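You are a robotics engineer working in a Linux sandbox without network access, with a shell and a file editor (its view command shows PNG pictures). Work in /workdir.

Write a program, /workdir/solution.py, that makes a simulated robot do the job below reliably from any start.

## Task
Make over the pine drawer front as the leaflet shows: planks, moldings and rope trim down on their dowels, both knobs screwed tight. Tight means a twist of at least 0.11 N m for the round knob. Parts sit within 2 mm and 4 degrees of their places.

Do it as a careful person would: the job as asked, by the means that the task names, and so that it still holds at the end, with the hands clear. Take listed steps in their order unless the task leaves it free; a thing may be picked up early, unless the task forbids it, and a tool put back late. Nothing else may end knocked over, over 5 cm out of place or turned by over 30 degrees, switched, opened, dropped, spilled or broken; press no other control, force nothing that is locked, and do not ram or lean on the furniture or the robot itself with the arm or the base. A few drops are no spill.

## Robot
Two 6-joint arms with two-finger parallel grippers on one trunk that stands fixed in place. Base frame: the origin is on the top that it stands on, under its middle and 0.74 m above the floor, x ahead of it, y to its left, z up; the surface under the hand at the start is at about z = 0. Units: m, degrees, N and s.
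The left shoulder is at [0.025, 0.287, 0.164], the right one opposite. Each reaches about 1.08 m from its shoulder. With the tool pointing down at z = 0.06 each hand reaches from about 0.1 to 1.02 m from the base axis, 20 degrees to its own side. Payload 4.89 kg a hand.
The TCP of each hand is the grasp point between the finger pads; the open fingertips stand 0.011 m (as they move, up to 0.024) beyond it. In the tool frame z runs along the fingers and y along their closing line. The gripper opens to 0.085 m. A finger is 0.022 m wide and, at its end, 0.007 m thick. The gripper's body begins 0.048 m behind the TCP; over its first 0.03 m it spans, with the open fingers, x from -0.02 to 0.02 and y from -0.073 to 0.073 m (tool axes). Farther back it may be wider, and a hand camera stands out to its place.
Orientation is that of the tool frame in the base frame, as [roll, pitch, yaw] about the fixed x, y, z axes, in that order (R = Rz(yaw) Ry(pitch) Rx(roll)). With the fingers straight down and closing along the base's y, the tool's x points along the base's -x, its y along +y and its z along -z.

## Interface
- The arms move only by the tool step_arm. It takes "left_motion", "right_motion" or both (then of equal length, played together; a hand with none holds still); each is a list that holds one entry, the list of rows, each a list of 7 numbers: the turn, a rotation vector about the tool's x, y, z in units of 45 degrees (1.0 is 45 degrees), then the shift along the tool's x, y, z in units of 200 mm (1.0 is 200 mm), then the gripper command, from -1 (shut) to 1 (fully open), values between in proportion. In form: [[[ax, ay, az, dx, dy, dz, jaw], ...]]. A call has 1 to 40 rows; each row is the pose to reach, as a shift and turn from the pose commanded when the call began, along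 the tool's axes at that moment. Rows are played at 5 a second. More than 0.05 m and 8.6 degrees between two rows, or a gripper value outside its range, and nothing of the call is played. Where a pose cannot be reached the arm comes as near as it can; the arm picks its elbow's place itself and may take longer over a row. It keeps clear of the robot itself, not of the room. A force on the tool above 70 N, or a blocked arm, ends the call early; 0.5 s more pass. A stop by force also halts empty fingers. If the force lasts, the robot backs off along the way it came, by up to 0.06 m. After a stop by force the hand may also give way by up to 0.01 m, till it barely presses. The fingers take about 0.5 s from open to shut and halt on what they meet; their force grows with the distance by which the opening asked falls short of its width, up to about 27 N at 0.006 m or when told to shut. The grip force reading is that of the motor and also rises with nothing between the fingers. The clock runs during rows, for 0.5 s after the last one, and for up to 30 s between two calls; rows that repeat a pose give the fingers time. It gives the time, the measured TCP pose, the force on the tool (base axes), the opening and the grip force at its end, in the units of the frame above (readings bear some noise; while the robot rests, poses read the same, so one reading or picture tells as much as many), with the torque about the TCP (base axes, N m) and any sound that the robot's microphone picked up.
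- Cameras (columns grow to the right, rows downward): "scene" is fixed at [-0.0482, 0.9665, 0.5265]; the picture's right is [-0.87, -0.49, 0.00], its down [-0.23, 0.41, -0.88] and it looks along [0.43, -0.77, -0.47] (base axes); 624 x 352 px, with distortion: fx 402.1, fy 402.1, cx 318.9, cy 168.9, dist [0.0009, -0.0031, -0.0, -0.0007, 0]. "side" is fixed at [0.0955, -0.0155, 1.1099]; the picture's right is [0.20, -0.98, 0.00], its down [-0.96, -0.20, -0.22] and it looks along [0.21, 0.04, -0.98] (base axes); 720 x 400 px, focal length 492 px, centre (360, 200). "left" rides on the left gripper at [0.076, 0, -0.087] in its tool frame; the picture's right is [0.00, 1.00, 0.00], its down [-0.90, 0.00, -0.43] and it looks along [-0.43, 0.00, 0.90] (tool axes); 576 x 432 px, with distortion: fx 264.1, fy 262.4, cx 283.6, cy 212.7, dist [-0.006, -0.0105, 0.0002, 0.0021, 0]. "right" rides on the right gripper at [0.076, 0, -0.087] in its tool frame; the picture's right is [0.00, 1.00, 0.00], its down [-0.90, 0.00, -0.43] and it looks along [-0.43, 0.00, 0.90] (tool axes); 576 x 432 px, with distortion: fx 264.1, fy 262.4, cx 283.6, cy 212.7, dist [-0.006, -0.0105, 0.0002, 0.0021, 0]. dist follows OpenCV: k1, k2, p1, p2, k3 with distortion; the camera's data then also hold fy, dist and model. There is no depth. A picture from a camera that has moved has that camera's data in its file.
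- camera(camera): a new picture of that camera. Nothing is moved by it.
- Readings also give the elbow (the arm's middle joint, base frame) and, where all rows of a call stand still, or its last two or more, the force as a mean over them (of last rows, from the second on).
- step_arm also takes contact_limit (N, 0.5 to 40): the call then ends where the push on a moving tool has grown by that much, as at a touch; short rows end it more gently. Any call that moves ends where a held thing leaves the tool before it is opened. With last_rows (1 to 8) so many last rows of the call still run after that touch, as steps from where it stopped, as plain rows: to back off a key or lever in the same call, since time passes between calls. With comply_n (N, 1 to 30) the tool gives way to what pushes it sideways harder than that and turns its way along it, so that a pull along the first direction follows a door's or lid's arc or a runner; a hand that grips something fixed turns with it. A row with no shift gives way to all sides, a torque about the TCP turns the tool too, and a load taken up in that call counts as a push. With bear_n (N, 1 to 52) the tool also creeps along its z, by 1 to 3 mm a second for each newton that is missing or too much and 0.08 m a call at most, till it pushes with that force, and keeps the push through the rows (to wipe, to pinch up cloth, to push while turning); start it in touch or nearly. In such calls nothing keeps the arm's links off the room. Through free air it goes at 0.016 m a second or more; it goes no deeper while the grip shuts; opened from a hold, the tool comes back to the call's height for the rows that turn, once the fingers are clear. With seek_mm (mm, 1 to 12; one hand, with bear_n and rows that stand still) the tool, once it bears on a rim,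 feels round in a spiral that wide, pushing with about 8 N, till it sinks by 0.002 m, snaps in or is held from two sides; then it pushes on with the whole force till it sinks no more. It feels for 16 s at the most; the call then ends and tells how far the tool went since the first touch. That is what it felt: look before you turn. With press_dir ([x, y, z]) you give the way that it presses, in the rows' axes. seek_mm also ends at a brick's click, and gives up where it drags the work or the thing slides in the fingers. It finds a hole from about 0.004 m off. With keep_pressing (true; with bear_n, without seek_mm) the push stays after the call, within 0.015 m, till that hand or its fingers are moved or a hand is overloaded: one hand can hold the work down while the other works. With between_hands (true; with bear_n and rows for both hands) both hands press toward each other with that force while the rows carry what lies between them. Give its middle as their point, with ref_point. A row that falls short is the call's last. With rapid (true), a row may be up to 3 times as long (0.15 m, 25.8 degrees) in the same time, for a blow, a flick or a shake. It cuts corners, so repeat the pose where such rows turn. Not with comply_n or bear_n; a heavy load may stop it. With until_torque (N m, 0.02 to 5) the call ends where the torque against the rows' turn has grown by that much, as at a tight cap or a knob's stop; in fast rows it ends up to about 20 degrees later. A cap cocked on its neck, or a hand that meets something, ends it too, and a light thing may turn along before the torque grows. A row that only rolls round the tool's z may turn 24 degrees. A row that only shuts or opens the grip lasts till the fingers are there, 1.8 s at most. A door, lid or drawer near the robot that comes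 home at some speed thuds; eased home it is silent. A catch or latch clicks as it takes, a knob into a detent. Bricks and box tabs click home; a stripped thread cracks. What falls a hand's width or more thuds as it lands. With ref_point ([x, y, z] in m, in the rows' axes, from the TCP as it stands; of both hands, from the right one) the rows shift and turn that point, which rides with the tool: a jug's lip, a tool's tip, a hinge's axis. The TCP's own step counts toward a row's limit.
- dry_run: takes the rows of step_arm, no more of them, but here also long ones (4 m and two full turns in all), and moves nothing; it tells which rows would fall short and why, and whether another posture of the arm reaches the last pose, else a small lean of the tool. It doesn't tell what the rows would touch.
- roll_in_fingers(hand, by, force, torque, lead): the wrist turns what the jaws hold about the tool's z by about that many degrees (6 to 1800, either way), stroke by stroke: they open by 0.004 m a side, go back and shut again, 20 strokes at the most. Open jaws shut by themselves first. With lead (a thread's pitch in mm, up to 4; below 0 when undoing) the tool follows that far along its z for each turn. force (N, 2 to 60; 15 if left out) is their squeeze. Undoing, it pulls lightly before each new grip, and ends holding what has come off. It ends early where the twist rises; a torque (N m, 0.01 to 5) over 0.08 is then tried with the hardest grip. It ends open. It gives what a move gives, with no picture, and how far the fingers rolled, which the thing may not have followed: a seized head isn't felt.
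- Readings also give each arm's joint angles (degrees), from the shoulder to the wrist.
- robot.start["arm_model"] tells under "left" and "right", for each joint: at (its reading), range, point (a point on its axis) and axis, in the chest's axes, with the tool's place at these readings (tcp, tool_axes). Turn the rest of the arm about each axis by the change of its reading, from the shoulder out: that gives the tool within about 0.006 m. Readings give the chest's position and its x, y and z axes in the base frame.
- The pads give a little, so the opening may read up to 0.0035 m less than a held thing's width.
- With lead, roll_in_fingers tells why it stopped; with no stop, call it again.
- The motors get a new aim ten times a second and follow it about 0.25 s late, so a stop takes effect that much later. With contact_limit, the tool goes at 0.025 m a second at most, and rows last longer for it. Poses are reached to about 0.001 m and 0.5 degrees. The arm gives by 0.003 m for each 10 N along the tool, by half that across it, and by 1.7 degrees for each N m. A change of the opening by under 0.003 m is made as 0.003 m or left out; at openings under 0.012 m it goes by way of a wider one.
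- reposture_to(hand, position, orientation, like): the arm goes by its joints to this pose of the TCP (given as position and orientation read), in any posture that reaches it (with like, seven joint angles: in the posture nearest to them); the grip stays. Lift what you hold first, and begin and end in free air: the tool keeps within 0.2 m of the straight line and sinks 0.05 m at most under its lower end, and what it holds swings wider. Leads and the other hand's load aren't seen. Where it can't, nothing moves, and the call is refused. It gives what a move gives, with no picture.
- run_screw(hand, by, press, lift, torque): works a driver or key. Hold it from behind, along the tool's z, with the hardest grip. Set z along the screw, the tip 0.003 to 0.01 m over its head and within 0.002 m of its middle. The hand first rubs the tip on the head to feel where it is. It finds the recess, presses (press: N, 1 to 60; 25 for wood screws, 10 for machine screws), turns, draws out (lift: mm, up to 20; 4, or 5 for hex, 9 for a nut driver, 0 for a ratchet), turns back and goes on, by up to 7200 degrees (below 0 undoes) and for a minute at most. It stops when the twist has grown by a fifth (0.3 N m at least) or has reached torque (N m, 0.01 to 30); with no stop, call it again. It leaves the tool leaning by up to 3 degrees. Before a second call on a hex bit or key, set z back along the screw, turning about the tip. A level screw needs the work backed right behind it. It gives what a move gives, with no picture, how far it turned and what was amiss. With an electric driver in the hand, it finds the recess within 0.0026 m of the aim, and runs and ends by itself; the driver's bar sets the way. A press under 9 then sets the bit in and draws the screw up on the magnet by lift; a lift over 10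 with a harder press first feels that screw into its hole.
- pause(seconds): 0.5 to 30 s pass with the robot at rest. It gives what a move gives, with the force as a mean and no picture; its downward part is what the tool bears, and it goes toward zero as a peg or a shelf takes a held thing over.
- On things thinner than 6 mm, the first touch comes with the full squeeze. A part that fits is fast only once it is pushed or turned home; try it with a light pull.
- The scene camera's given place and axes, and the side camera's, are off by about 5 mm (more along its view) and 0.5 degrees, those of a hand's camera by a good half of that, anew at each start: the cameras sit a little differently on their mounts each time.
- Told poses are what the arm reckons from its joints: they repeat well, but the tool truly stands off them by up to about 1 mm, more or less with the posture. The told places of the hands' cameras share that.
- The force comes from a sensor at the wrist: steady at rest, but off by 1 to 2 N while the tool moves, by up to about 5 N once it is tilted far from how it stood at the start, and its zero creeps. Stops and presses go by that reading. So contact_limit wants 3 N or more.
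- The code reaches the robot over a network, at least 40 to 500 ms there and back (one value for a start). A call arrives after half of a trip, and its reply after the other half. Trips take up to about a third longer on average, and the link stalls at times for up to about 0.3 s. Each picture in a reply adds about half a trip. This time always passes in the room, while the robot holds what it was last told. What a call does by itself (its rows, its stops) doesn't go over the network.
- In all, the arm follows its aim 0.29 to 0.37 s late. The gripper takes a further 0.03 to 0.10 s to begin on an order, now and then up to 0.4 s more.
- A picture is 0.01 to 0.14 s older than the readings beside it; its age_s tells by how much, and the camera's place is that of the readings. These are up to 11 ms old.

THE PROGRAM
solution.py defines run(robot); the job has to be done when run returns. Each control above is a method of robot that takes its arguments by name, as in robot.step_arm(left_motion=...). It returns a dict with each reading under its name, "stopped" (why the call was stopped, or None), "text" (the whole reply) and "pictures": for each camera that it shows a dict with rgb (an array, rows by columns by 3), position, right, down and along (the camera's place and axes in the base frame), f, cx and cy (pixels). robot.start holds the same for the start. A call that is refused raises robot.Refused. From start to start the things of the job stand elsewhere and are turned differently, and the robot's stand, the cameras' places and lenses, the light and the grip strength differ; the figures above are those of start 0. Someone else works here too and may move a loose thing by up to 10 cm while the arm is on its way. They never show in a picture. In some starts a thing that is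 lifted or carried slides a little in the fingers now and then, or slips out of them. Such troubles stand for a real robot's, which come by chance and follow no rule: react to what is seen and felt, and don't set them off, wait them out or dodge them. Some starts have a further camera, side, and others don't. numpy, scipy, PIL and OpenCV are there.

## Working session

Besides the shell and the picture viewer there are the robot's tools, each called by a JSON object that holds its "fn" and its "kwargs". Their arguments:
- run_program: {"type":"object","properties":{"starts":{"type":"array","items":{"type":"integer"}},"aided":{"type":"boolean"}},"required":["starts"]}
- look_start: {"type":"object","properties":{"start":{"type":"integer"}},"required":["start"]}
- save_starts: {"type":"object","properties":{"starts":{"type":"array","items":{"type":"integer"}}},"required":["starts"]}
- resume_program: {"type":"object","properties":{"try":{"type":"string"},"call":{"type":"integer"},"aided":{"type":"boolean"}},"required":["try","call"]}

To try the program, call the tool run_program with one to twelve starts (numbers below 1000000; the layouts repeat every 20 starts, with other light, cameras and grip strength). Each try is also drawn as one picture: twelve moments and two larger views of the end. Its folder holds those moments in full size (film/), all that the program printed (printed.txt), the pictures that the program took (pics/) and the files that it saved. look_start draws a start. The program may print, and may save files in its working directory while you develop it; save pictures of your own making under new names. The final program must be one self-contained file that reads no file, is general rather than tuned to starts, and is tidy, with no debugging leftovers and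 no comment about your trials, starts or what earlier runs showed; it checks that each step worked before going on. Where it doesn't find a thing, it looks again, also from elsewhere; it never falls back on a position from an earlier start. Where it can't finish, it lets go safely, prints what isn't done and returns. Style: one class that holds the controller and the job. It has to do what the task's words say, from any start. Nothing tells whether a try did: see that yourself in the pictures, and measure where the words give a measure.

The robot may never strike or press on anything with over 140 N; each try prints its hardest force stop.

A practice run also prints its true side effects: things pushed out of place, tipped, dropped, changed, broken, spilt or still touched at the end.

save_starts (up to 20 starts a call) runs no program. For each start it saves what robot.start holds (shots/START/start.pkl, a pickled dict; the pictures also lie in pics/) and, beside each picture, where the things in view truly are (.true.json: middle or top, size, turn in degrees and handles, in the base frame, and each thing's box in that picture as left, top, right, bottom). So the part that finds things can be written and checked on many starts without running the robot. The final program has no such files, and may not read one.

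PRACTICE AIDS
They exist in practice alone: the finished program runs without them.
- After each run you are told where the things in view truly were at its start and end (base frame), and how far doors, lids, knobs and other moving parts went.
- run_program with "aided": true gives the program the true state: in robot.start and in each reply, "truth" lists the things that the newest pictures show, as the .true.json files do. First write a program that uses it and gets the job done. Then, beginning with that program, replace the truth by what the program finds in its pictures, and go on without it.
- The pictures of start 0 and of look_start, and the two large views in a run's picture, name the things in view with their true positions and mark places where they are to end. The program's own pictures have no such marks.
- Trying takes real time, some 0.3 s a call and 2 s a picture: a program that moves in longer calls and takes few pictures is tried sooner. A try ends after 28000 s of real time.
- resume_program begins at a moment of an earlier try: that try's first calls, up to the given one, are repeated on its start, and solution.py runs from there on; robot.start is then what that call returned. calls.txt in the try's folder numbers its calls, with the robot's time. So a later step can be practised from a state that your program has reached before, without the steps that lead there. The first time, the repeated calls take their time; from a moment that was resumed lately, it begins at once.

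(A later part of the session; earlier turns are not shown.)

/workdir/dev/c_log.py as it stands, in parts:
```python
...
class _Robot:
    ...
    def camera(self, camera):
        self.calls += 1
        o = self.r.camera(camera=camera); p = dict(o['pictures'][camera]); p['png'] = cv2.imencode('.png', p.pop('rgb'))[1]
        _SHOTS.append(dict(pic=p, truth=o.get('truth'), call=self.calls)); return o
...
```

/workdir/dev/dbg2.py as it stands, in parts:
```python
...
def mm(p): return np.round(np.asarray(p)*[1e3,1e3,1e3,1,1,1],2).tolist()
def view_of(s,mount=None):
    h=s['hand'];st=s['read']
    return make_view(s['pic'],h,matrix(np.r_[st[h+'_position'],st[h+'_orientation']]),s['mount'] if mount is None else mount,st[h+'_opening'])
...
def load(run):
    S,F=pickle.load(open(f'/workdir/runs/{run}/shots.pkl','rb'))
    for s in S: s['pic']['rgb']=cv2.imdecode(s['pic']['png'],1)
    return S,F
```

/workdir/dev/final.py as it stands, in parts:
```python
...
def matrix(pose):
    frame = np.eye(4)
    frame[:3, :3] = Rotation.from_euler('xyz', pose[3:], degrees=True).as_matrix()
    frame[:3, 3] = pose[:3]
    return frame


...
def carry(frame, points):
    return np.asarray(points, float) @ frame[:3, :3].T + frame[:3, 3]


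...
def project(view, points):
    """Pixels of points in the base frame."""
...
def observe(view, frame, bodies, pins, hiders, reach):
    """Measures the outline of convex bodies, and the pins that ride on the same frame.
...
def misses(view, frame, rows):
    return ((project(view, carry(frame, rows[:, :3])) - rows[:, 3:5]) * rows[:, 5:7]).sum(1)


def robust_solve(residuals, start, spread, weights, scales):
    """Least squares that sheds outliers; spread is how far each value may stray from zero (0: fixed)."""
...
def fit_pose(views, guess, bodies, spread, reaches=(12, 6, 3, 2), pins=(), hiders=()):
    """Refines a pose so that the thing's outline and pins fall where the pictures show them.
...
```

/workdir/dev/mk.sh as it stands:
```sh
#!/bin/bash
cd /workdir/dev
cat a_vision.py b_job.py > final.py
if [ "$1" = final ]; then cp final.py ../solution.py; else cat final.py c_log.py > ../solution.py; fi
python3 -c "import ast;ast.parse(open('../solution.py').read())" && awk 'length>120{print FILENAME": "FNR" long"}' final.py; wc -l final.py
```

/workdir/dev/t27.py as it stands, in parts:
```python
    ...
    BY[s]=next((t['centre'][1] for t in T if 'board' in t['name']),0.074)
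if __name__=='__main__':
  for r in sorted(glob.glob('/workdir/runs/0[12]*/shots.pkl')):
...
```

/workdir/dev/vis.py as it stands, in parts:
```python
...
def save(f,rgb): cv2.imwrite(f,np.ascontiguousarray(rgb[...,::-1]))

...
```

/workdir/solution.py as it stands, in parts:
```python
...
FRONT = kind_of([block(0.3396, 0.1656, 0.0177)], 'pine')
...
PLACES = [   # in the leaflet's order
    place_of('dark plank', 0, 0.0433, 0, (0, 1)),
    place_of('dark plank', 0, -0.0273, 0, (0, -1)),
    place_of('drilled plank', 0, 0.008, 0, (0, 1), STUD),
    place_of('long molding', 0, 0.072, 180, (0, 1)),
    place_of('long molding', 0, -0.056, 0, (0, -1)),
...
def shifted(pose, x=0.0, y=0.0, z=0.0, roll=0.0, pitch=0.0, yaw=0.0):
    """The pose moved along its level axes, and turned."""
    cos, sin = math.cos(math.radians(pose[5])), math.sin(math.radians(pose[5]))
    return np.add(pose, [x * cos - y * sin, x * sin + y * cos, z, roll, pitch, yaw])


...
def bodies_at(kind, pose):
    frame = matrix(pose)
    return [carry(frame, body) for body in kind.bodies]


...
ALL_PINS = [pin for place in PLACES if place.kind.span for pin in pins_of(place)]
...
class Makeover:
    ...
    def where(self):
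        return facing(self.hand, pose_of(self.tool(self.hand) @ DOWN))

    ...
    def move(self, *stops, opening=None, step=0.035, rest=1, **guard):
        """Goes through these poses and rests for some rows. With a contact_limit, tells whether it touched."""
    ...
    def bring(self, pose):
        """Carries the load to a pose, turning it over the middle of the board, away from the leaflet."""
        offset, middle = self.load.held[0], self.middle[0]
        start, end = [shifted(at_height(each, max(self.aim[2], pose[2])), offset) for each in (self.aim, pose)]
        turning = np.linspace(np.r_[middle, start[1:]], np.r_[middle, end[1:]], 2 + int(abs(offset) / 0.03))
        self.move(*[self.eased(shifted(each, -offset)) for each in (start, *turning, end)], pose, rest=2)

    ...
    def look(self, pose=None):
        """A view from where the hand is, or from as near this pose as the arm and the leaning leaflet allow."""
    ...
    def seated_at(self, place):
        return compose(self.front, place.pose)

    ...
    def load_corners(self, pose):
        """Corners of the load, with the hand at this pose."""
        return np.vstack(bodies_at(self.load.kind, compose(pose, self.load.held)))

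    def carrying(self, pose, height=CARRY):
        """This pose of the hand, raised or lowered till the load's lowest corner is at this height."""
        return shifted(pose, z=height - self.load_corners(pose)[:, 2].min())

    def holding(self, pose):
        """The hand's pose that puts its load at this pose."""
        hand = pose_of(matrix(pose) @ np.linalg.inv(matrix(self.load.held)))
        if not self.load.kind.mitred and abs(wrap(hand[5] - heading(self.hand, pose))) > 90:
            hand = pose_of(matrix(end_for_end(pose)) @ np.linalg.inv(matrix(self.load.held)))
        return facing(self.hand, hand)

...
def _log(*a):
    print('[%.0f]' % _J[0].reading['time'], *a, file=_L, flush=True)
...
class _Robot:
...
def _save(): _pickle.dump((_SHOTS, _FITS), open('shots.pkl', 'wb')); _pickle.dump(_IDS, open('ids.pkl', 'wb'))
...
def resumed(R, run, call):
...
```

```bash
cd /workdir; for r in runs/029_* runs/031_*; do echo -n "${r: -3} "; awk '/> set_bar rope/{f=1;n=0} f&&/fit|touch/{n++; if(n>=2&&n<=3) {sub(/^\[[0-9]*\] */,""); sub(/doubt \[[^]]*\]/,""); sub(/stopped.*off/,"off"); printf "%s | ", substr($0,1,100)}} /> let_go/{if(f)print ""; f=0}' $r/log.txt | sed -e 's/0\.0, 0\.0, 0\.0, //' -e 's/\] \[.*|/]/' ; done
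```

```text
100 fit [113] chg [-0.3, 0.8, -0.4]  share 0.83 ends 0.00 pins 1 bias -1.82 | touch above end 15.5 off [-0.6, 0.4] 
101 fit [97] chg [-0.3, 1.8, 0.1]  share 0.96 ends 0.00 pins 0 bias -1.25 | touch above end 15.4 off [0.1, 0.3] 
102 fit [115] chg [0.5, 0.2, -0.0]  share 1.00 ends 0.00 pins 1 bias -0.53 | touch above end 15.2 off [-0.1, -0.3] 
103 fit [179] chg [0.0, 0.3, -0.3]  share 0.95 ends 0.00 pins 1 bias -1.57 | touch above end 15.0 off [0.3, -0.1] 
104 fit [114] chg [-0.0, 1.5, -0.1]  share 0.93 ends 0.00 pins 0 bias -1.18 | touch above end 18.9 off [-0.1, -0.1] 
105 fit [114] chg [-0.4, 0.0, -0.2]  share 0.95 ends 0.00 pins 1 bias -1.34 | touch above end 14.5 off [0.1, 0.1] 
106 fit [145] chg [-0.3, -0.1, -0.3]  share 0.95 ends 0.00 pins 1 bias -1.31 | touch above end 15.1 off [0.4, 0.4] 
107 fit [97] chg [-0.4, -0.2, -0.2]  share 0.99 ends 0.00 pins 1 bias -2.10 | touch above end 15.1 off [0.2, 0.5] 
108 fit [114] chg [-0.9, -0.1, -0.3]  share 0.92 ends 0.00 pins 1 bias -1.86 | touch above end 15.6 off [0.5, -0.1] 
109 fit [114] chg [-0.1, 0.5, -0.5]  share 0.93 ends 0.00 pins 1 bias -1.62 | touch above end 15.4 off [-0.0, 0.7] 
110 fit [97] chg [-0.4, 0.3, -0.2]  share 0.96 ends 0.00 pins 1 bias -1.78 | touch above end 14.8 off [-0.6, -0.2] 
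111 fit [97] chg [-1.1, -0.5, -0.2]  share 0.92 ends 0.00 pins 0 bias -1.66 | touch above end 14.5 off [0.1, 0.1] 
112 fit [97] chg [-0.5, 0.2, -0.1]  share 1.00 ends 0.00 pins 1 bias -1.88 | touch above end 14.9 off [-0.2, 0.6] 
113 fit [97] chg [-0.1, 0.8, -0.4]  share 0.89 ends 0.00 pins 1 bias -1.69 | touch above end 18.3 off [0.0, 0.5] 
114 fit [114] chg [-0.1, 0.7, -0.3]  share 0.92 ends 0.00 pins 1 bias -1.63 | touch above end 15.0 off [0.1, -0.2] 
115 fit [97] chg [-0.2, 0.7, -0.5]  share 0.97 ends 0.00 pins 1 bias -1.64 | touch above end 17.6 off [-0.2, 0.6] 
116 fit [194] chg [-0.5, 0.4, -0.2]  share 0.97 ends 0.00 pins 1 bias -1.62 | touch above end 15.6 off [-0.1, -0.3] 
117 fit [131] chg [-0.3, 0.7, -0.3]  share 0.90 ends 0.00 pins 1 bias -1.92 | touch above end 18.8 off [0.2, 0.0] 
fit [164] chg [-0.6, 1.4, -0.3]  share 0.88 ends 0.00 pins 1 bias -1.92 | touch above end 15.5 off [0.2, 0.5] 
118 fit [97] chg [-0.2, 0.4, -0.6]  share 0.92 ends 0.00 pins 1 bias -1.87 | touch above end 15.7 off [0.5, 0.5] 
119 fit [97] chg [-0.1, 0.4, -0.7]  share 0.87 ends 0.00 pins 1 bias -1.42 | touch above end 14.8 off [0.3, -0.1] 
```

```bash
cd /workdir/dev; cat show.py; ls
```

```text
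from dbg2 import *
import sys
# show.py cols scale run:i,j,k ...   (draws the last fit that used each shot)
ims=[]
for a in sys.argv[3:]:
    run,idx=a.split(':'); S,F=load(run)
    for i in idx.split(','):
        plain=i.endswith('p'); i=int(i.rstrip('p')); v=view_of(S[i]); f=[f for f in F if i in f['views']]
        ims.append(draw(v,[(f[-1]['bodies'],f[-1]['pose'])] if f and not plain else [],mask=False,text=f'{run} {i}'))
sheet(ims,int(sys.argv[1]),sc=float(sys.argv[2]))
a_vision.py
a_vision_v1.py
a_vision_v2.py
b_job.py
b_job_v1.py
b_job_v2.py
ba_left.pkl
ba_right.pkl
base.py
c_log.py
ctl0.py
dbg.py
dbg2.py
ex1.py
ex10.py
ex11.py
ex12.py
ex2.py
ex3.py
ex4.py
ex5.py
ex6.py
ex7.py
ex8.py
ex9.py
final.py
mk.sh
mont.py
mt6.pkl
rep.sh
res.sh
show.py
t1.py
t10.py
t11.py
t12.py
t13.py
t14.py
t15.py
t16.py
t17.py
t18.py
t2.py
t20.py
t21.py
t22.py
t23.py
t24.py
t25.py
t26.py
t27.py
t28.py
t29.py
t3.py
t30.py
t31.py
t4.py
t5.py
t6.py
t7.py
t8.py
t9.py
v_core.py
vis.py
```

```bash
cd /workdir/dev; cat dbg2.py; cat > t32.py <<'EOF'
from dbg2 import *
import sys
ims=[]
for a in sys.argv[1:]:
    run,i=a.split(':'); i=int(i); S,F=load(run); v=view_of(S[i]); f=[f for f in F if i in f['views']][-1]
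    fit=fit_pose([v],f['guess'],f['bodies'],f['spread'],*f['a'],**f['k'])
    z=3; im=cv2.resize(np.clip(v.image*1.5,0,255).astype(np.uint8),None,fx=z,fy=z,interpolation=cv2.INTER_CUBIC)
    rows=fit.seen[0][1]; e=misses(v,matrix(fit.pose),rows)-fit.bias*(rows[:,8]!=2)
    for r,x in zip(rows,e):
        cv2.circle(im,tuple(((r[3:5]+.5)*z).astype(int)),2,(0,255,0) if abs(x)<1 and r[7] else (255,0,0),-1)
        cv2.circle(im,tuple(((project(v,carry(matrix(f['guess']),r[:3]))+.5)*z).astype(int)),1,(255,255,0),-1)
    ims.append(im)
from PIL import Image
Image.fromarray(np.vstack(ims)).save('/workdir/pics/m1.png')
EOF
python3 t32.py 031_start117:164
```

```text
from a_vision import *
import pickle, time
np.set_printoptions(precision=4,suppress=True,linewidth=200)
TOLD=np.eye(4); TOLD[:3,:3]=Rotation.from_matrix(np.c_[[0,1,0],[-0.9026,0,-0.4305],[-0.4305,0,0.9026]]).as_matrix(); TOLD[:3,3]=[0.0765,0,-0.087]
def mm(p): return np.round(np.asarray(p)*[1e3,1e3,1e3,1,1,1],2).tolist()
def view_of(s,mount=None):
    h=s['hand'];st=s['read']
    return make_view(s['pic'],h,matrix(np.r_[st[h+'_position'],st[h+'_orientation']]),s['mount'] if mount is None else mount,st[h+'_opening'])
def draw(view,items=(),rows=None,k=2,gain=1.5,mask=True,text=''):
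    im=np.clip(view.image*gain,0,255).astype(np.uint8)[...,::-1]
    im=cv2.resize(im,None,fx=k,fy=k,interpolation=cv2.INTER_CUBIC)
    P=lambda p:tuple(int(x) for x in np.round(((p+0.5)*k-0.5)*16))
    if mask:
        cs,_=cv2.findContours(cv2.resize(view.gripper.astype(np.uint8),None,fx=k,fy=k),cv2.RETR_LIST,cv2.CHAIN_APPROX_SIMPLE); cv2.drawContours(im,cs,-1,(255,100,0),1)
    for bodies,pose in items:
      for corners in bodies:
        _,at,_,_=outline(view,corners,matrix(pose))
        for p in at:
            if np.abs(p).max()<2000: cv2.circle(im,P(p),8,(0,255,255),-1,cv2.LINE_AA,4)
    if rows is not None:
        for r in rows:
            if r[7]>0: cv2.circle(im,P(r[3:5]),10 if r[8]!=2 else 30,(0,0,255),-1 if r[8]!=2 else 1,cv2.LINE_AA,4)
    im=cv2.rotate(im,cv2.ROTATE_180)
    cv2.putText(im,text,(4,16),0,0.55,(0,255,255),1)
    return im
def sheet(ims,cols,f='/workdir/pics/m1.png',sc=1):
    ims=list(ims)
    while len(ims)%cols: ims.append(ims[0]*0)
    a=np.vstack([np.hstack(ims[i:i+cols]) for i in range(0,len(ims),cols)])
    if sc!=1: a=cv2.resize(a,None,fx=sc,fy=sc,interpolation=cv2.INTER_AREA)
    cv2.imwrite(f,a)
def load(run):
    S,F=pickle.load(open(f'/workdir/runs/{run}/shots.pkl','rb'))
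    for s in S: s['pic']['rgb']=cv2.imdecode(s['pic']['png'],1)
    return S,F
```

View /workdir/pics/m1.png

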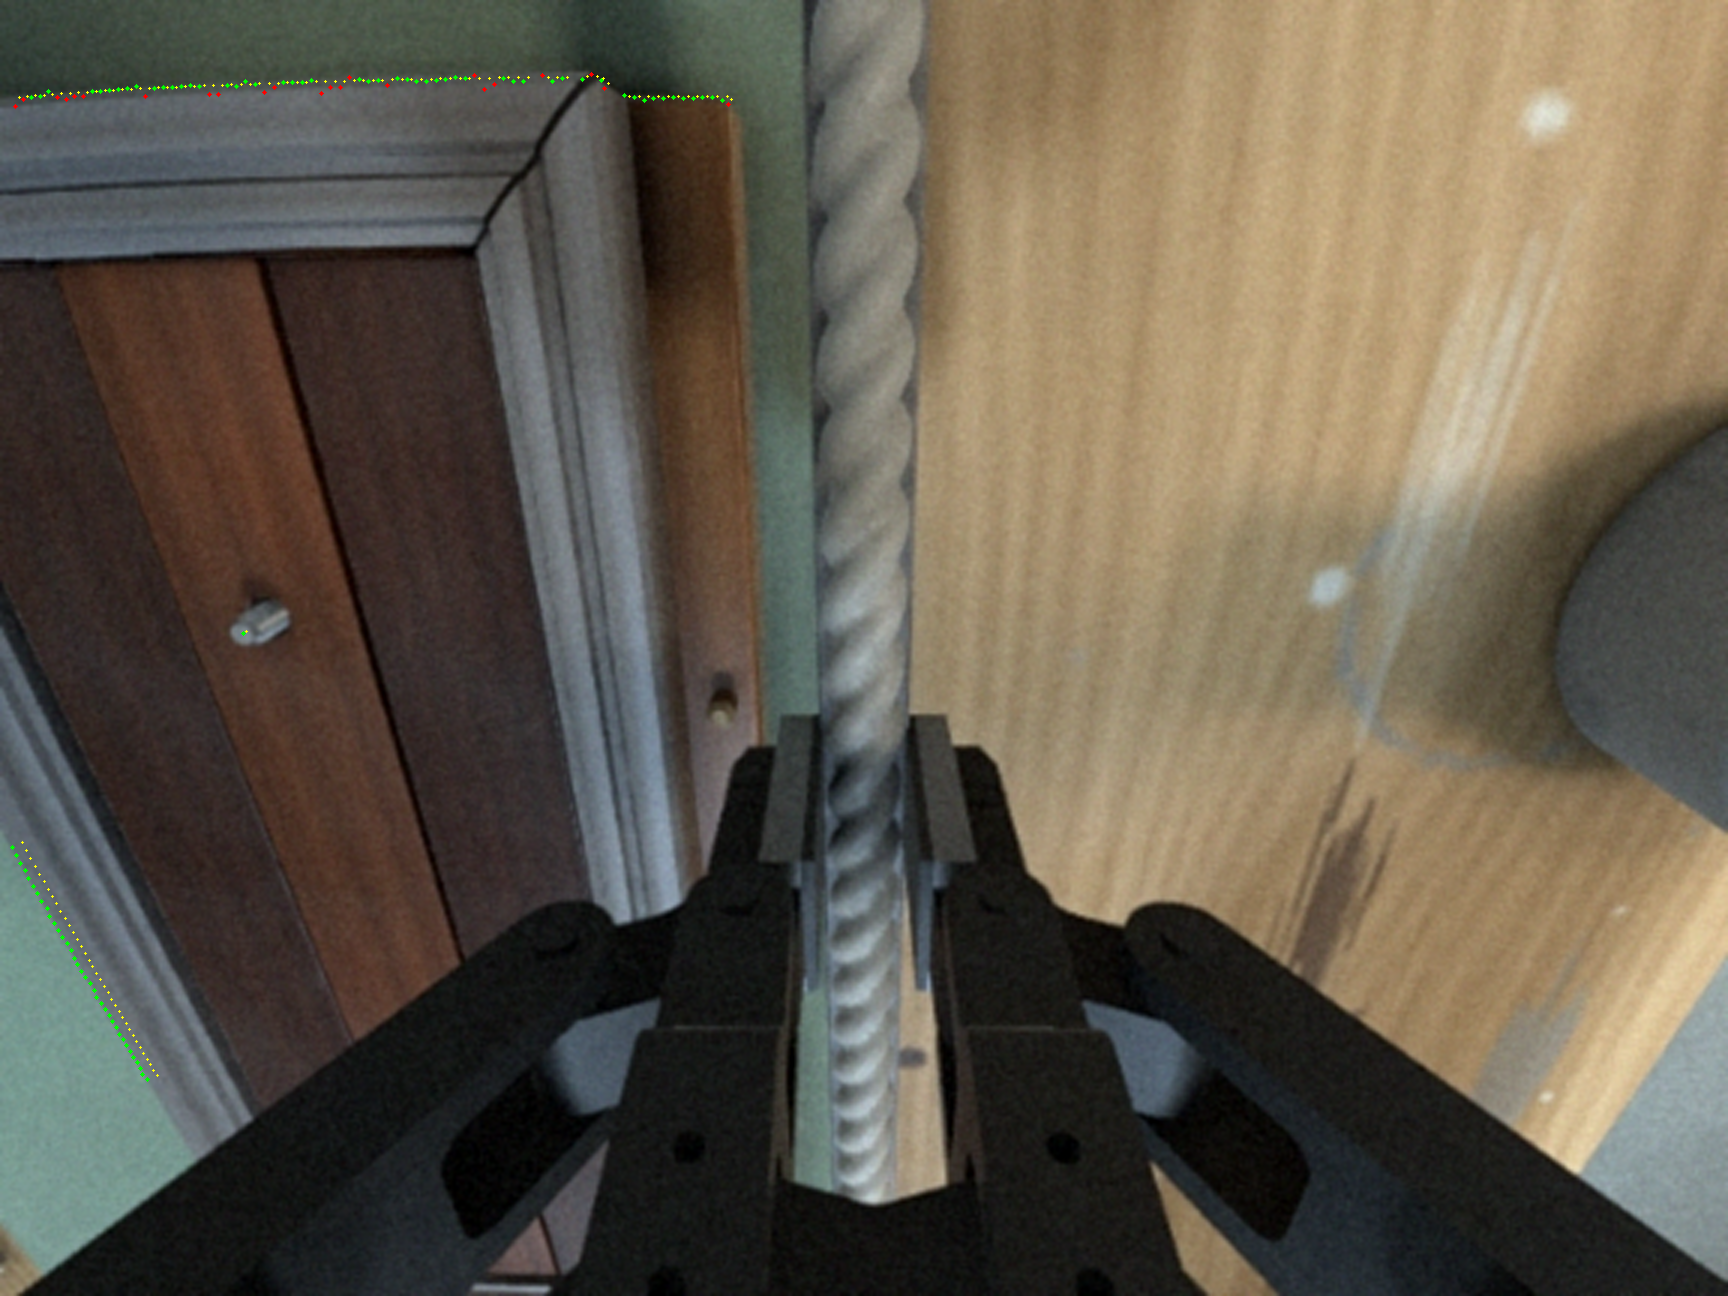

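```bash
cd /workdir/dev; grep -n "check_level" ../runs/031_start117/log.txt | tail -2; grep -n "check_level" ../runs/029_start104/log.txt | tail -1; cat > ex13.py <<'EOF'

def run(robot):
    R = _Robot(robot); j = resumed(R, RUN, CALL)
    j.openings[j.hand] = 0
    place = PLACES[7]
    j.load = SimpleNamespace(kind=place.kind, name=place.name, held=np.array([0, 0, -0.028, 0, 0, 0.0]), flat=True)
    base = j.carrying(j.holding(j.seated_at(place)))
    j.middle = j.front[:2] + [0.065, 0]
    out = np.r_[matrix(j.front)[:3, :3] @ place.outward, 0, 0, 0]
    j.bring(shifted(base, -0.07) + 0.029 * out)
    for along in (-0.07, -0.05, -0.035):
        for aside in (0.029, -0.022, -0.029, -0.04):
            j.move(shifted(base, along) + aside * out, rest=2)
            v = j.look()
            _log('view', along, aside)
            fit_pose([v], j.front, FRONT.bodies + [b for p in j.seated for b in bodies_at(p.kind, p.pose)], (0.003, 0.003, 0, 0, 0, 0.9), (8, 4, 2), ALL_PINS, [j.load_corners(j.where())])
    _save()
EOF
./mk.sh; cat ex13.py >> ../solution.py; echo "RUN, CALL = '031_start117', 604" >> ../solution.py
```

```text
249:[823] > check_level call 466
316:[1098] > check_level call 604
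219:[829] > check_level call 428
1339 final.py
```

{"fn": "resume_program", "kwargs": {"try": "031_start117", "call": 604, "aided": true}}

```text
start 117: the program ran to its end; ended at 1122 s after 27 calls; force stops 0; side effects: front rope is still touched; picture: runs/032_start117/film.png
truly, at the start (base frame, m): pine drawer front middle [0.322, 0.076, 0.028], turned -90.0 degrees; long molding middle [0.453, 0.076, 0.018], turned -90.0 degrees; long molding middle [0.507, 0.091, 0.018], turned 85.0 degrees; short molding middle [0.317, -0.144, 0.018], turned -180.0 degrees; short molding middle [0.317, -0.199, 0.018], turned 0.0 degrees; drilled plank middle [0.375, 0.371, 0.015], turned 0.0 degrees; dark plank middle [0.375, 0.304, 0.015], turned 0.0 degrees; dark plank middle [0.375, 0.438, 0.015], turned 0.0 degrees; rope trim middle [0.387, -0.269, 0.017], turned 0.0 degrees; round knob middle [0.452, -0.144, 0.026], turned -90.0 degrees; round knob middle [0.452, -0.206, 0.026], turned -90.0 degrees; drawer front leaflet middle [0.679, 0.108, 0.133], turned -92.0 degrees; drawer front work board middle [0.387, 0.076, 0.005], turned -90.0 degrees
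truly, at the end (base frame, m): pine drawer front middle [0.323, 0.076, 0.028], turned -90.0 degrees; long molding middle [0.395, 0.077, 0.036], turned 90.0 degrees; long molding middle [0.267, 0.076, 0.036], turned -90.0 degrees; short molding middle [0.331, -0.083, 0.036], turned 0.0 degrees; short molding middle [0.331, 0.235, 0.036], turned 180.0 degrees; drilled plank middle [0.331, 0.076, 0.033], turned -90.0 degrees; dark plank middle [0.296, 0.076, 0.033], turned -90.0 degrees; dark plank middle [0.366, 0.076, 0.033], turned -90.0 degrees; rope trim middle [0.287, 0.041, 0.07], turned 90.0 degrees; round knob middle [0.452, -0.144, 0.026], turned -90.0 degrees; round knob middle [0.452, -0.206, 0.026], turned -90.0 degrees; drawer front work board middle [0.387, 0.076, 0.005], turned -90.0 degrees; drawer front leaflet middle [0.679, 0.108, 0.133], turned -92.0 degrees
```

```bash
cd /workdir/dev; cat ../runs/032_start117/log.txt | cut -c1-160; python3 - <<'EOF'
from dbg2 import *
S,F=load('031_start117')
for f in F:
    if 'guess' in f and len(f['bodies'][0])==8 and np.ptp(f['bodies'][0][:,1])>0.1: print(f['views'][:2],len(f['views']),mm(f['pose']))
EOF
sed -i 's/z=3; im/z=2; im/; s/np.vstack(ims)/np.hstack(ims)/' t32.py; python3 t32.py 032_start117:4 032_start117:8
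```

```text
[1103] view -0.07 0.029
[1103]   fit [0] chg [-0.5, 1.6, 0.0, 0.0, 0.0, -0.4] doubt [0.1, 0.2, 0.0] share 0.89 ends 0.00 pins 1 bias -1.93
[1105] view -0.07 -0.022
[1105]   fit [1] chg [-1.1, 1.4, 0.0, 0.0, 0.0, 0.0] doubt [0.1, 0.1, 0.0] share 0.95 ends 0.00 pins 1 bias -1.90
[1106] view -0.07 -0.029
[1106]   fit [2] chg [-0.7, 1.5, 0.0, 0.0, 0.0, -0.0] doubt [0.1, 0.1, 0.0] share 0.95 ends 0.00 pins 1 bias -1.82
[1108] view -0.07 -0.04
[1108]   fit [3] chg [-0.7, 1.2, 0.0, 0.0, 0.0, 0.1] doubt [0.1, 0.1, 0.0] share 0.95 ends 0.00 pins 2 bias -1.79
[1110] view -0.05 0.029
[1110]   fit [4] chg [-0.1, 0.8, 0.0, 0.0, 0.0, -0.4] doubt [0.1, 0.2, 0.0] share 1.00 ends 0.00 pins 2 bias -1.96
[1112] view -0.05 -0.022
[1112]   fit [5] chg [-0.3, 1.2, 0.0, 0.0, 0.0, 0.0] doubt [0.1, 0.1, 0.0] share 1.00 ends 0.00 pins 2 bias -1.83
[1113] view -0.05 -0.029
[1113]   fit [6] chg [-0.4, 1.3, 0.0, 0.0, 0.0, -0.1] doubt [0.1, 0.1, 0.0] share 1.00 ends 0.00 pins 2 bias -1.77
[1115] view -0.05 -0.04
[1115]   fit [7] chg [-0.5, 1.1, 0.0, 0.0, 0.0, -0.0] doubt [0.1, 0.1, 0.0] share 1.00 ends 0.00 pins 2 bias -1.69
[1117] view -0.035 0.029
[1117]   fit [8] chg [-0.2, 1.1, 0.0, 0.0, 0.0, -0.3] doubt [0.1, 0.2, 0.0] share 1.00 ends 0.00 pins 2 bias -2.33
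[1119] view -0.035 -0.022
[1119]   fit [9] chg [-0.4, 1.4, 0.0, 0.0, 0.0, -0.0] doubt [0.1, 0.1, 0.0] share 1.00 ends 0.00 pins 2 bias -1.84
[1120] view -0.035 -0.029
[1120]   fit [10] chg [-0.6, 1.4, 0.0, 0.0, 0.0, -0.1] doubt [0.1, 0.1, 0.0] share 1.00 ends 0.00 pins 2 bias -1.85
[1122] view -0.035 -0.04
[1122]   fit [11] chg [-0.6, 1.2, 0.0, 0.0, 0.0, -0.1] doubt [0.1, 0.1, 0.0] share 1.00 ends 0.00 pins 2 bias -1.64
[8] 1 [322.55, 75.4, 9.27, -0.02, -0.3, 89.86]
[8] 1 [322.62, 75.48, 9.5, -0.02, 0.26, 269.86]
[9] 1 [322.46, 74.8, 9.89, -0.15, -0.3, 90.04]
[9] 1 [322.52, 74.95, 10.01, -0.07, 0.28, 270.03]
[10] 1 [322.93, 76.31, 9.8, 0.21, -0.13, 89.97]
[10] 1 [322.94, 76.34, 9.64, -0.22, 0.09, 269.97]
[11] 1 [321.0, 75.48, 9.78, -0.34, 0.1, 90.0]
[11] 1 [321.1, 75.48, 9.52, 0.21, -0.03, 270.0]
[12] 1 [322.66, 74.82, 9.43, 0.07, -0.24, 90.04]
[12] 1 [322.69, 74.89, 9.13, -0.06, 0.21, 270.02]
[13] 1 [320.85, 78.71, 9.99, -0.23, 0.11, 270.12]
[13] 1 [320.84, 78.58, 10.29, 0.16, -0.18, 450.09]
[14] 1 [320.84, 78.69, 9.99, -0.23, 0.19, 270.16]
[14] 1 [320.76, 78.48, 9.81, -0.1, -0.2, 450.18]
[15] 1 [319.42, 74.42, 8.95, -0.17, -0.17, 270.1]
[15] 1 [319.47, 74.38, 9.32, 0.26, 0.08, 450.08]
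[16] 1 [325.47, 77.42, 9.15, 0.02, 0.23, 270.11]
[16] 1 [325.31, 77.44, 9.43, -0.17, -0.16, 450.08]
[17] 1 [321.39, 78.55, 8.8, -0.23, 0.18, 270.13]
[17] 1 [321.33, 78.61, 9.2, 0.13, -0.13, 450.14]
[18] 1 [322.3, 75.97, 9.32, -0.2, 0.13, 270.03]
[18] 1 [322.2, 75.84, 9.72, 0.07, -0.17, 450.04]
[26, 27] 10 [321.85, 75.77, 9.0, 0.0, 0.0, 269.94]
[44] 1 [321.8, 75.81, 9.0, 0.0, 0.0, 269.94]
[45] 1 [322.19, 75.81, 9.0, 0.0, 0.0, 269.94]
[55, 56] 8 [321.94, 75.81, 9.0, 0.0, 0.0, 269.93]
[71] 1 [321.73, 75.67, 9.0, 0.0, 0.0, 269.98]
[72] 1 [322.24, 75.8, 9.0, 0.0, 0.0, 270.02]
[81] 1 [322.24, 75.7, 9.0, 0.0, 0.0, 270.03]
[82] 1 [322.05, 75.82, 9.0, 0.0, 0.0, 269.94]
[91] 1 [322.17, 75.97, 9.0, 0.0, 0.0, 270.0]
[92] 1 [322.67, 76.01, 9.0, 0.0, 0.0, 269.96]
[101] 1 [322.81, 76.44, 9.0, 0.0, 0.0, 270.01]
[102] 1 [322.84, 76.28, 9.0, 0.0, 0.0, 269.94]
[111] 1 [322.0, 75.55, 9.0, 0.0, 0.0, 269.93]
[112] 1 [322.77, 76.38, 9.0, 0.0, 0.0, 269.9]
[121] 1 [321.91, 76.33, 9.0, 0.0, 0.0, 270.01]
[122] 1 [322.92, 76.21, 9.0, 0.0, 0.0, 269.92]
[131] 1 [323.66, 76.5, 9.0, 0.0, 0.0, 269.66]
[132, 133] 10 [321.98, 75.59, 9.0, 0.0, 0.0, 269.91]
[148, 149] 8 [322.73, 75.85, 9.0, 0.0, 0.0, 270.1]
[164] 1 [324.18, 76.5, 9.0, 0.0, 0.0, 269.79]
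[165] 1 [323.59, 76.55, 9.0, 0.0, 0.0, 270.01]
[174] 1 [322.27, 75.71, 9.0, 0.0, 0.0, 270.38]
[183] 1 [320.15, 73.91, 9.0, 0.0, 0.0, 269.84]
```

View /workdir/pics/m1.png

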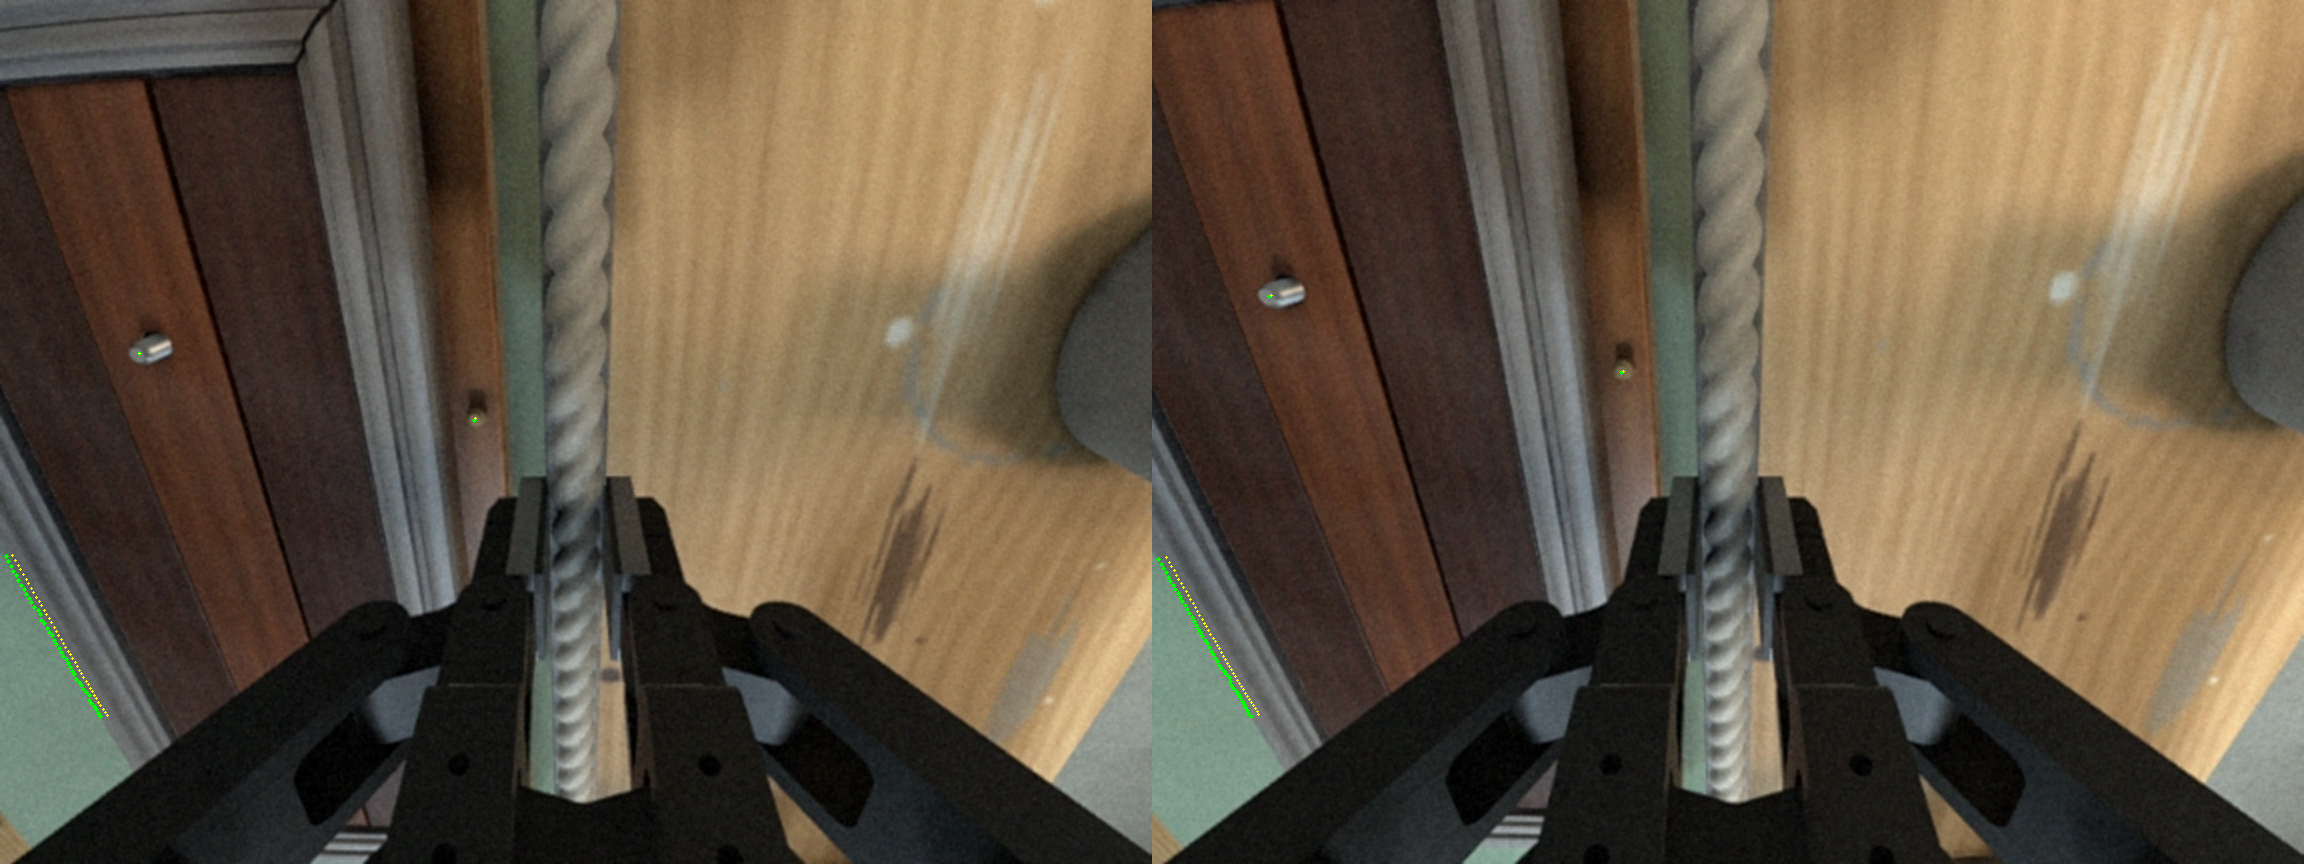

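```bash
cd /workdir/dev; cat > t33.py <<'EOF'
import re,sys,glob,numpy as np,collections
T=collections.defaultdict(list)
for r in sys.argv[1:]:
    k=-1; L=open(r+'/log.txt').read().split('\n'); seated=0; cur=None
    for l in L:
        if '> set_bar' in l or '> set_knob' in l: cur=dict(fits=[],t=[],knob='knob' in l,name=' '.join(l.split()[3:-2]))
        elif cur is not None and ' fit ' in l:
            m=re.search(r'chg \[(.*?)\].*share (\S+).*pins (\d+) bias (\S+)',l); c=eval(m[1]); cur['fits'].append((c[0],c[1],c[5],float(m[2]),int(m[3]),float(m[4])))
        elif cur is not None and ' touch ' in l: cur['t'].append(float(l.split()[4]))
        elif cur is not None and '!!' in l: cur=None
        elif cur is not None and ('> let_go' in l or '> screw_tight' in l):
            T[min(seated,9) if cur['name']!='rope trim' else 7].append(cur); seated+= not(cur['name']=='rope trim' and seated==8); cur=None
for k in sorted(T):
    C=T[k]; print(k,C[0]['name'],len(C),'extra touches',[c['t'] for c in C if len(c['t'])>1+c['knob']])
    if not C[0]['knob']:
        F=np.array([c['fits'][1] for c in C]); print('   mean',F.mean(0).round(2),'sd',F.std(0).round(2),'min pins',F[:,4].min(),'min share',F[:,3].min())
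    print('   last',sorted(c['t'][-1] for c in C))
EOF
python3 t33.py ../runs/029_* ../runs/031_*; python3 t32.py 032_start117:2 032_start117:3
```

```text
Traceback (most recent call last):
  File "/workdir/dev/t33.py", line 9, in <module>
    elif cur is not None and ' touch ' in l: cur['t'].append(float(l.split()[4]))
                                                             ~~~~~^^^^^^^^^^^^^^
ValueError: could not convert string to float: 'in'
```

View /workdir/pics/m1.png

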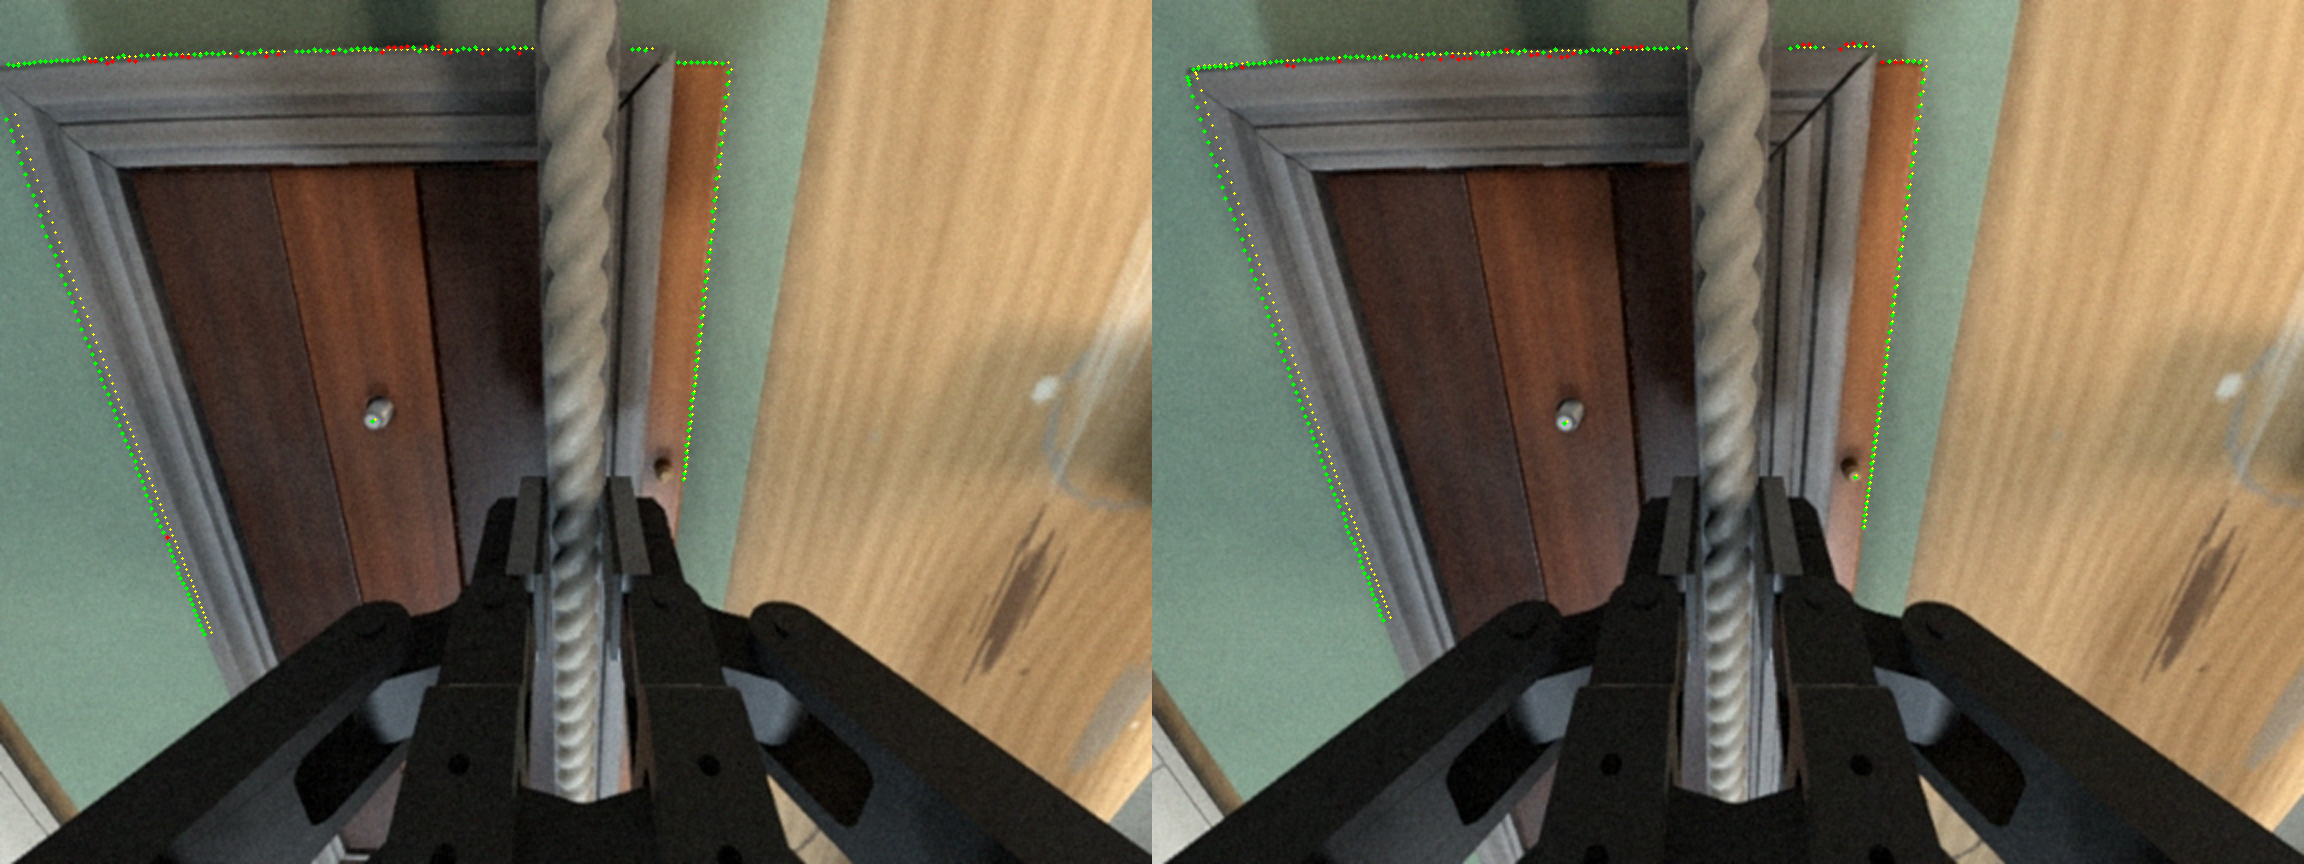

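```bash
cd /workdir/dev; sed -i "s/' touch ' in l/' touch above' in l/" t33.py; python3 t33.py ../runs/029_* ../runs/031_*; grep -h "text" ../runs/029_*/log.txt ../runs/031_*/log.txt | cut -c1-220 | head -20
```

```text
0 dark plank 20 extra touches [[6.8, 2.6], [7.3, 2.9]]
   mean [ 0.09 -0.14 -0.02  1.    6.6   0.08] sd [0.35 0.42 0.11 0.   0.92 0.26] min pins 3.0 min share 0.99
   last [1.8, 1.9, 1.9, 1.9, 2.0, 2.0, 2.0, 2.0, 2.0, 2.0, 2.1, 2.1, 2.1, 2.3, 2.3, 2.4, 2.6, 2.9, 4.6, 5.0]
1 dark plank 20 extra touches [[7.2, 3.1]]
   mean [-0.03  0.04  0.02  1.    5.9   0.1 ] sd [0.2  0.23 0.04 0.   0.3  0.28] min pins 5.0 min share 1.0
   last [1.6, 1.7, 1.8, 1.8, 1.8, 1.9, 1.9, 1.9, 2.0, 2.0, 2.0, 2.1, 2.1, 2.1, 2.1, 2.2, 2.2, 2.2, 2.4, 3.1]
2 drilled plank 20 extra touches []
   mean [ 0.06 -0.13  0.01  1.    1.8   0.09] sd [0.29 0.23 0.05 0.   0.4  0.28] min pins 1.0 min share 1.0
   last [7.6, 8.5, 8.6, 8.6, 8.7, 8.9, 9.0, 9.0, 9.1, 9.1, 9.2, 9.2, 9.3, 9.3, 9.4, 9.4, 9.4, 9.4, 9.5, 9.8]
3 long molding 20 extra touches []
   mean [-0.08  0.08  0.02  1.    5.    0.03] sd [0.29 0.31 0.09 0.   0.   0.34] min pins 5.0 min share 1.0
   last [3.1, 4.7, 4.7, 4.7, 4.8, 4.8, 4.8, 4.9, 4.9, 5.0, 5.0, 5.1, 5.1, 5.2, 5.2, 5.2, 5.4, 5.4, 5.6, 5.6]
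4 long molding 20 extra touches [[8.0, 6.2], [10.8, 11.7, 12.0, 13.0, 10.3, 6.3], [13.2, 5.6], [8.2, 8.5]]
   mean [-0.31  0.11  0.02  1.    3.95 -0.94] sd [0.23 0.25 0.06 0.   0.22 0.37] min pins 3.0 min share 1.0
   last [4.7, 4.8, 5.0, 5.2, 5.2, 5.3, 5.5, 5.6, 5.6, 5.7, 6.2, 6.3, 7.0, 7.1, 7.3, 7.3, 7.5, 7.5, 7.6, 8.5]
5 short molding 20 extra touches [[10.2, 5.3]]
   mean [ 0.45 -0.21  0.06  0.96  2.15 -0.69] sd [0.16 0.38 0.07 0.07 0.48 0.27] min pins 1.0 min share 0.74
   last [4.1, 4.1, 4.7, 4.8, 4.8, 5.0, 5.1, 5.2, 5.2, 5.3, 5.3, 5.3, 5.4, 5.5, 5.5, 5.6, 5.6, 5.7, 5.9, 6.7]
6 short molding 20 extra touches [[7.6, 5.8], [7.6, 5.7]]
   mean [-0.08 -0.26  0.    0.96  2.45 -0.67] sd [0.18 0.38 0.08 0.05 0.5  0.34] min pins 2.0 min share 0.82
   last [4.6, 4.6, 4.7, 4.7, 4.7, 4.8, 4.9, 4.9, 5.0, 5.2, 5.3, 5.3, 5.4, 5.4, 5.6, 5.7, 5.7, 5.8, 7.2, 7.6]
7 rope trim 21 extra touches [[18.9, 19.8, 18.8, 19.8, 14.8], [18.3, 15.9], [17.6, 16.5], [18.8, 19.7, 15.3]]
   mean [-0.3   0.49 -0.29  0.93  0.86 -1.6 ] sd [0.32 0.56 0.19 0.04 0.35 0.34] min pins 0.0 min share 0.83
   last [14.5, 14.5, 14.8, 14.8, 14.8, 14.9, 15.0, 15.0, 15.1, 15.1, 15.2, 15.3, 15.4, 15.4, 15.5, 15.5, 15.6, 15.6, 15.7, 15.9, 16.5]
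8 knob 20 extra touches []
   last [3.4, 6.9, 7.7, 7.7, 7.8, 7.8, 7.8, 7.8, 7.9, 7.9, 7.9, 7.9, 8.0, 8.0, 8.0, 8.0, 8.0, 8.0, 8.0, 8.2]
9 knob 19 extra touches []
   last [5.8, 7.6, 7.6, 7.7, 7.7, 7.7, 7.8, 7.8, 7.8, 7.9, 7.9, 8.0, 8.0, 8.0, 8.0, 8.0, 8.0, 8.1, 8.1]
[731]   text 351 right hand out of reach, approached as far as the arm can: row 5 (row 5: the arm would meet the other arm; short by 0.009 m and 0.0 degrees)
[581]   text 316 right hand out of reach, approached as far as the arm can: row 7 (row 7: the arm would meet the other arm; short by 0.028 m and 0.0 degrees)
[955]   text 533 right hand out of reach, approached as far as the arm can: row 7 (row 7: the arm would meet the other arm; short by 0.016 m and 0.0 degrees)
[957]   text 535 right hand out of reach, approached as far as the arm can: row 1 (row 1: the arm would meet the other arm; short by 0.025 m and 0.0 degrees)
```

```bash
cd /workdir/dev; cat > t34.py <<'EOF'
from dbg2 import *
import glob,os,sys
from multiprocessing import Pool
def one(run):
    S,F=load(run); out=[]
    for f in F:
        if 'guess' not in f or len(f['views'])!=1 or len(f['bodies'])<5 or np.ptp(f['bodies'][0][:,1])<0.1: continue
        v=view_of(S[f['views'][0]]); hid=f['a'][2] if len(f['a'])>2 else ()
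        fr=matrix(f['pose'])
        rows=observe(v,fr,f['bodies'],ALL_PINS,hid,4); rows=rows[rows[:,7]>0]
        own=(rows[:,8]==2)|(rows[:,2]<0.0185)
        if (rows[:,8]==2).sum()<4: continue
        res=lambda x: misses(v,matrix(shifted(f['pose'],*x)),rows[own])
        x,d=robust_solve(res,np.zeros(6),(0.003,0.003,0,0,0,0.3),rows[own,7],[3,2,1,1])
        if d[:2].max()>0.0003: continue
        fr=matrix(shifted(f['pose'],*x)); cam=carry(np.linalg.inv(fr),v.camera[:3,3])
        r=rows[~own]; e=misses(v,fr,r)
        for p,ee in zip(r,e):
            if p[2]<0.03: continue
            for nm,ax,sg,c in (('far',1,1,0.072),('near',1,-1,-0.056),('end-',0,-1,-0.159),('end+',0,1,0.159)):
                lat=(p[ax]-c)*sg
                if 0<lat<0.0112 and abs(p[1-ax]-(0.008 if ax==0 else 0))<(0.15 if ax==1 else 0.06):
                    phi=math.atan2((p[ax]-cam[ax])*sg,cam[2]-p[2])
                    n=np.zeros(3); n[ax]=sg*math.cos(phi); n[2]=math.sin(phi)
                    g=((project(v,carry(fr,p[:3]+1e-4*n))-project(v,carry(fr,p[:3])))*p[5:7]).sum()/1e-4
                    out.append((nm,math.degrees(phi),-ee/g*1e3,run))
    return out
if __name__=='__main__':
    runs=[os.path.basename(r) for r in glob.glob('/workdir/runs/029_*')+glob.glob('/workdir/runs/031_*')]
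    O=sum(Pool(4).map(one,runs),[])
    for nm in ('far','near','end-','end+'):
        A=np.array([o[1:3] for o in O if o[0]==nm])
        if not len(A): continue
        for lo in range(-5,60,5):
            m=(A[:,0]>=lo)&(A[:,0]<lo+5)
            if m.sum()>30: print(nm,lo,m.sum(),'excess mm %.2f iqr %.2f'%(np.median(A[m,1]),np.subtract(*np.percentile(A[m,1],[75,25]))))
EOF
python3 t34.py; python3 - <<'EOF'
import json,glob
for f in sorted(glob.glob('/workdir/shots/*/pics/*side*.true.json')+glob.glob('/workdir/shots/*/*side*.true.json'))[:1]:
    d=json.load(open(f)); d=d if isinstance(d,list) else list(d.values())[0]
    for t in d: print(t)
EOF
```

```text
far 5 2260 excess mm 0.34 iqr 0.54
far 25 5032 excess mm 0.67 iqr 0.43
far 30 143 excess mm 0.58 iqr 0.38
far 35 1015 excess mm 1.17 iqr 0.40
far 40 756 excess mm 1.35 iqr 0.69
near 40 821 excess mm 1.40 iqr 0.53
end+ 10 1463 excess mm 0.10 iqr 0.48Traceback (most recent call last):
  File "<stdin>", line 4, in <module>
TypeError: 'float' object is not iterable
```

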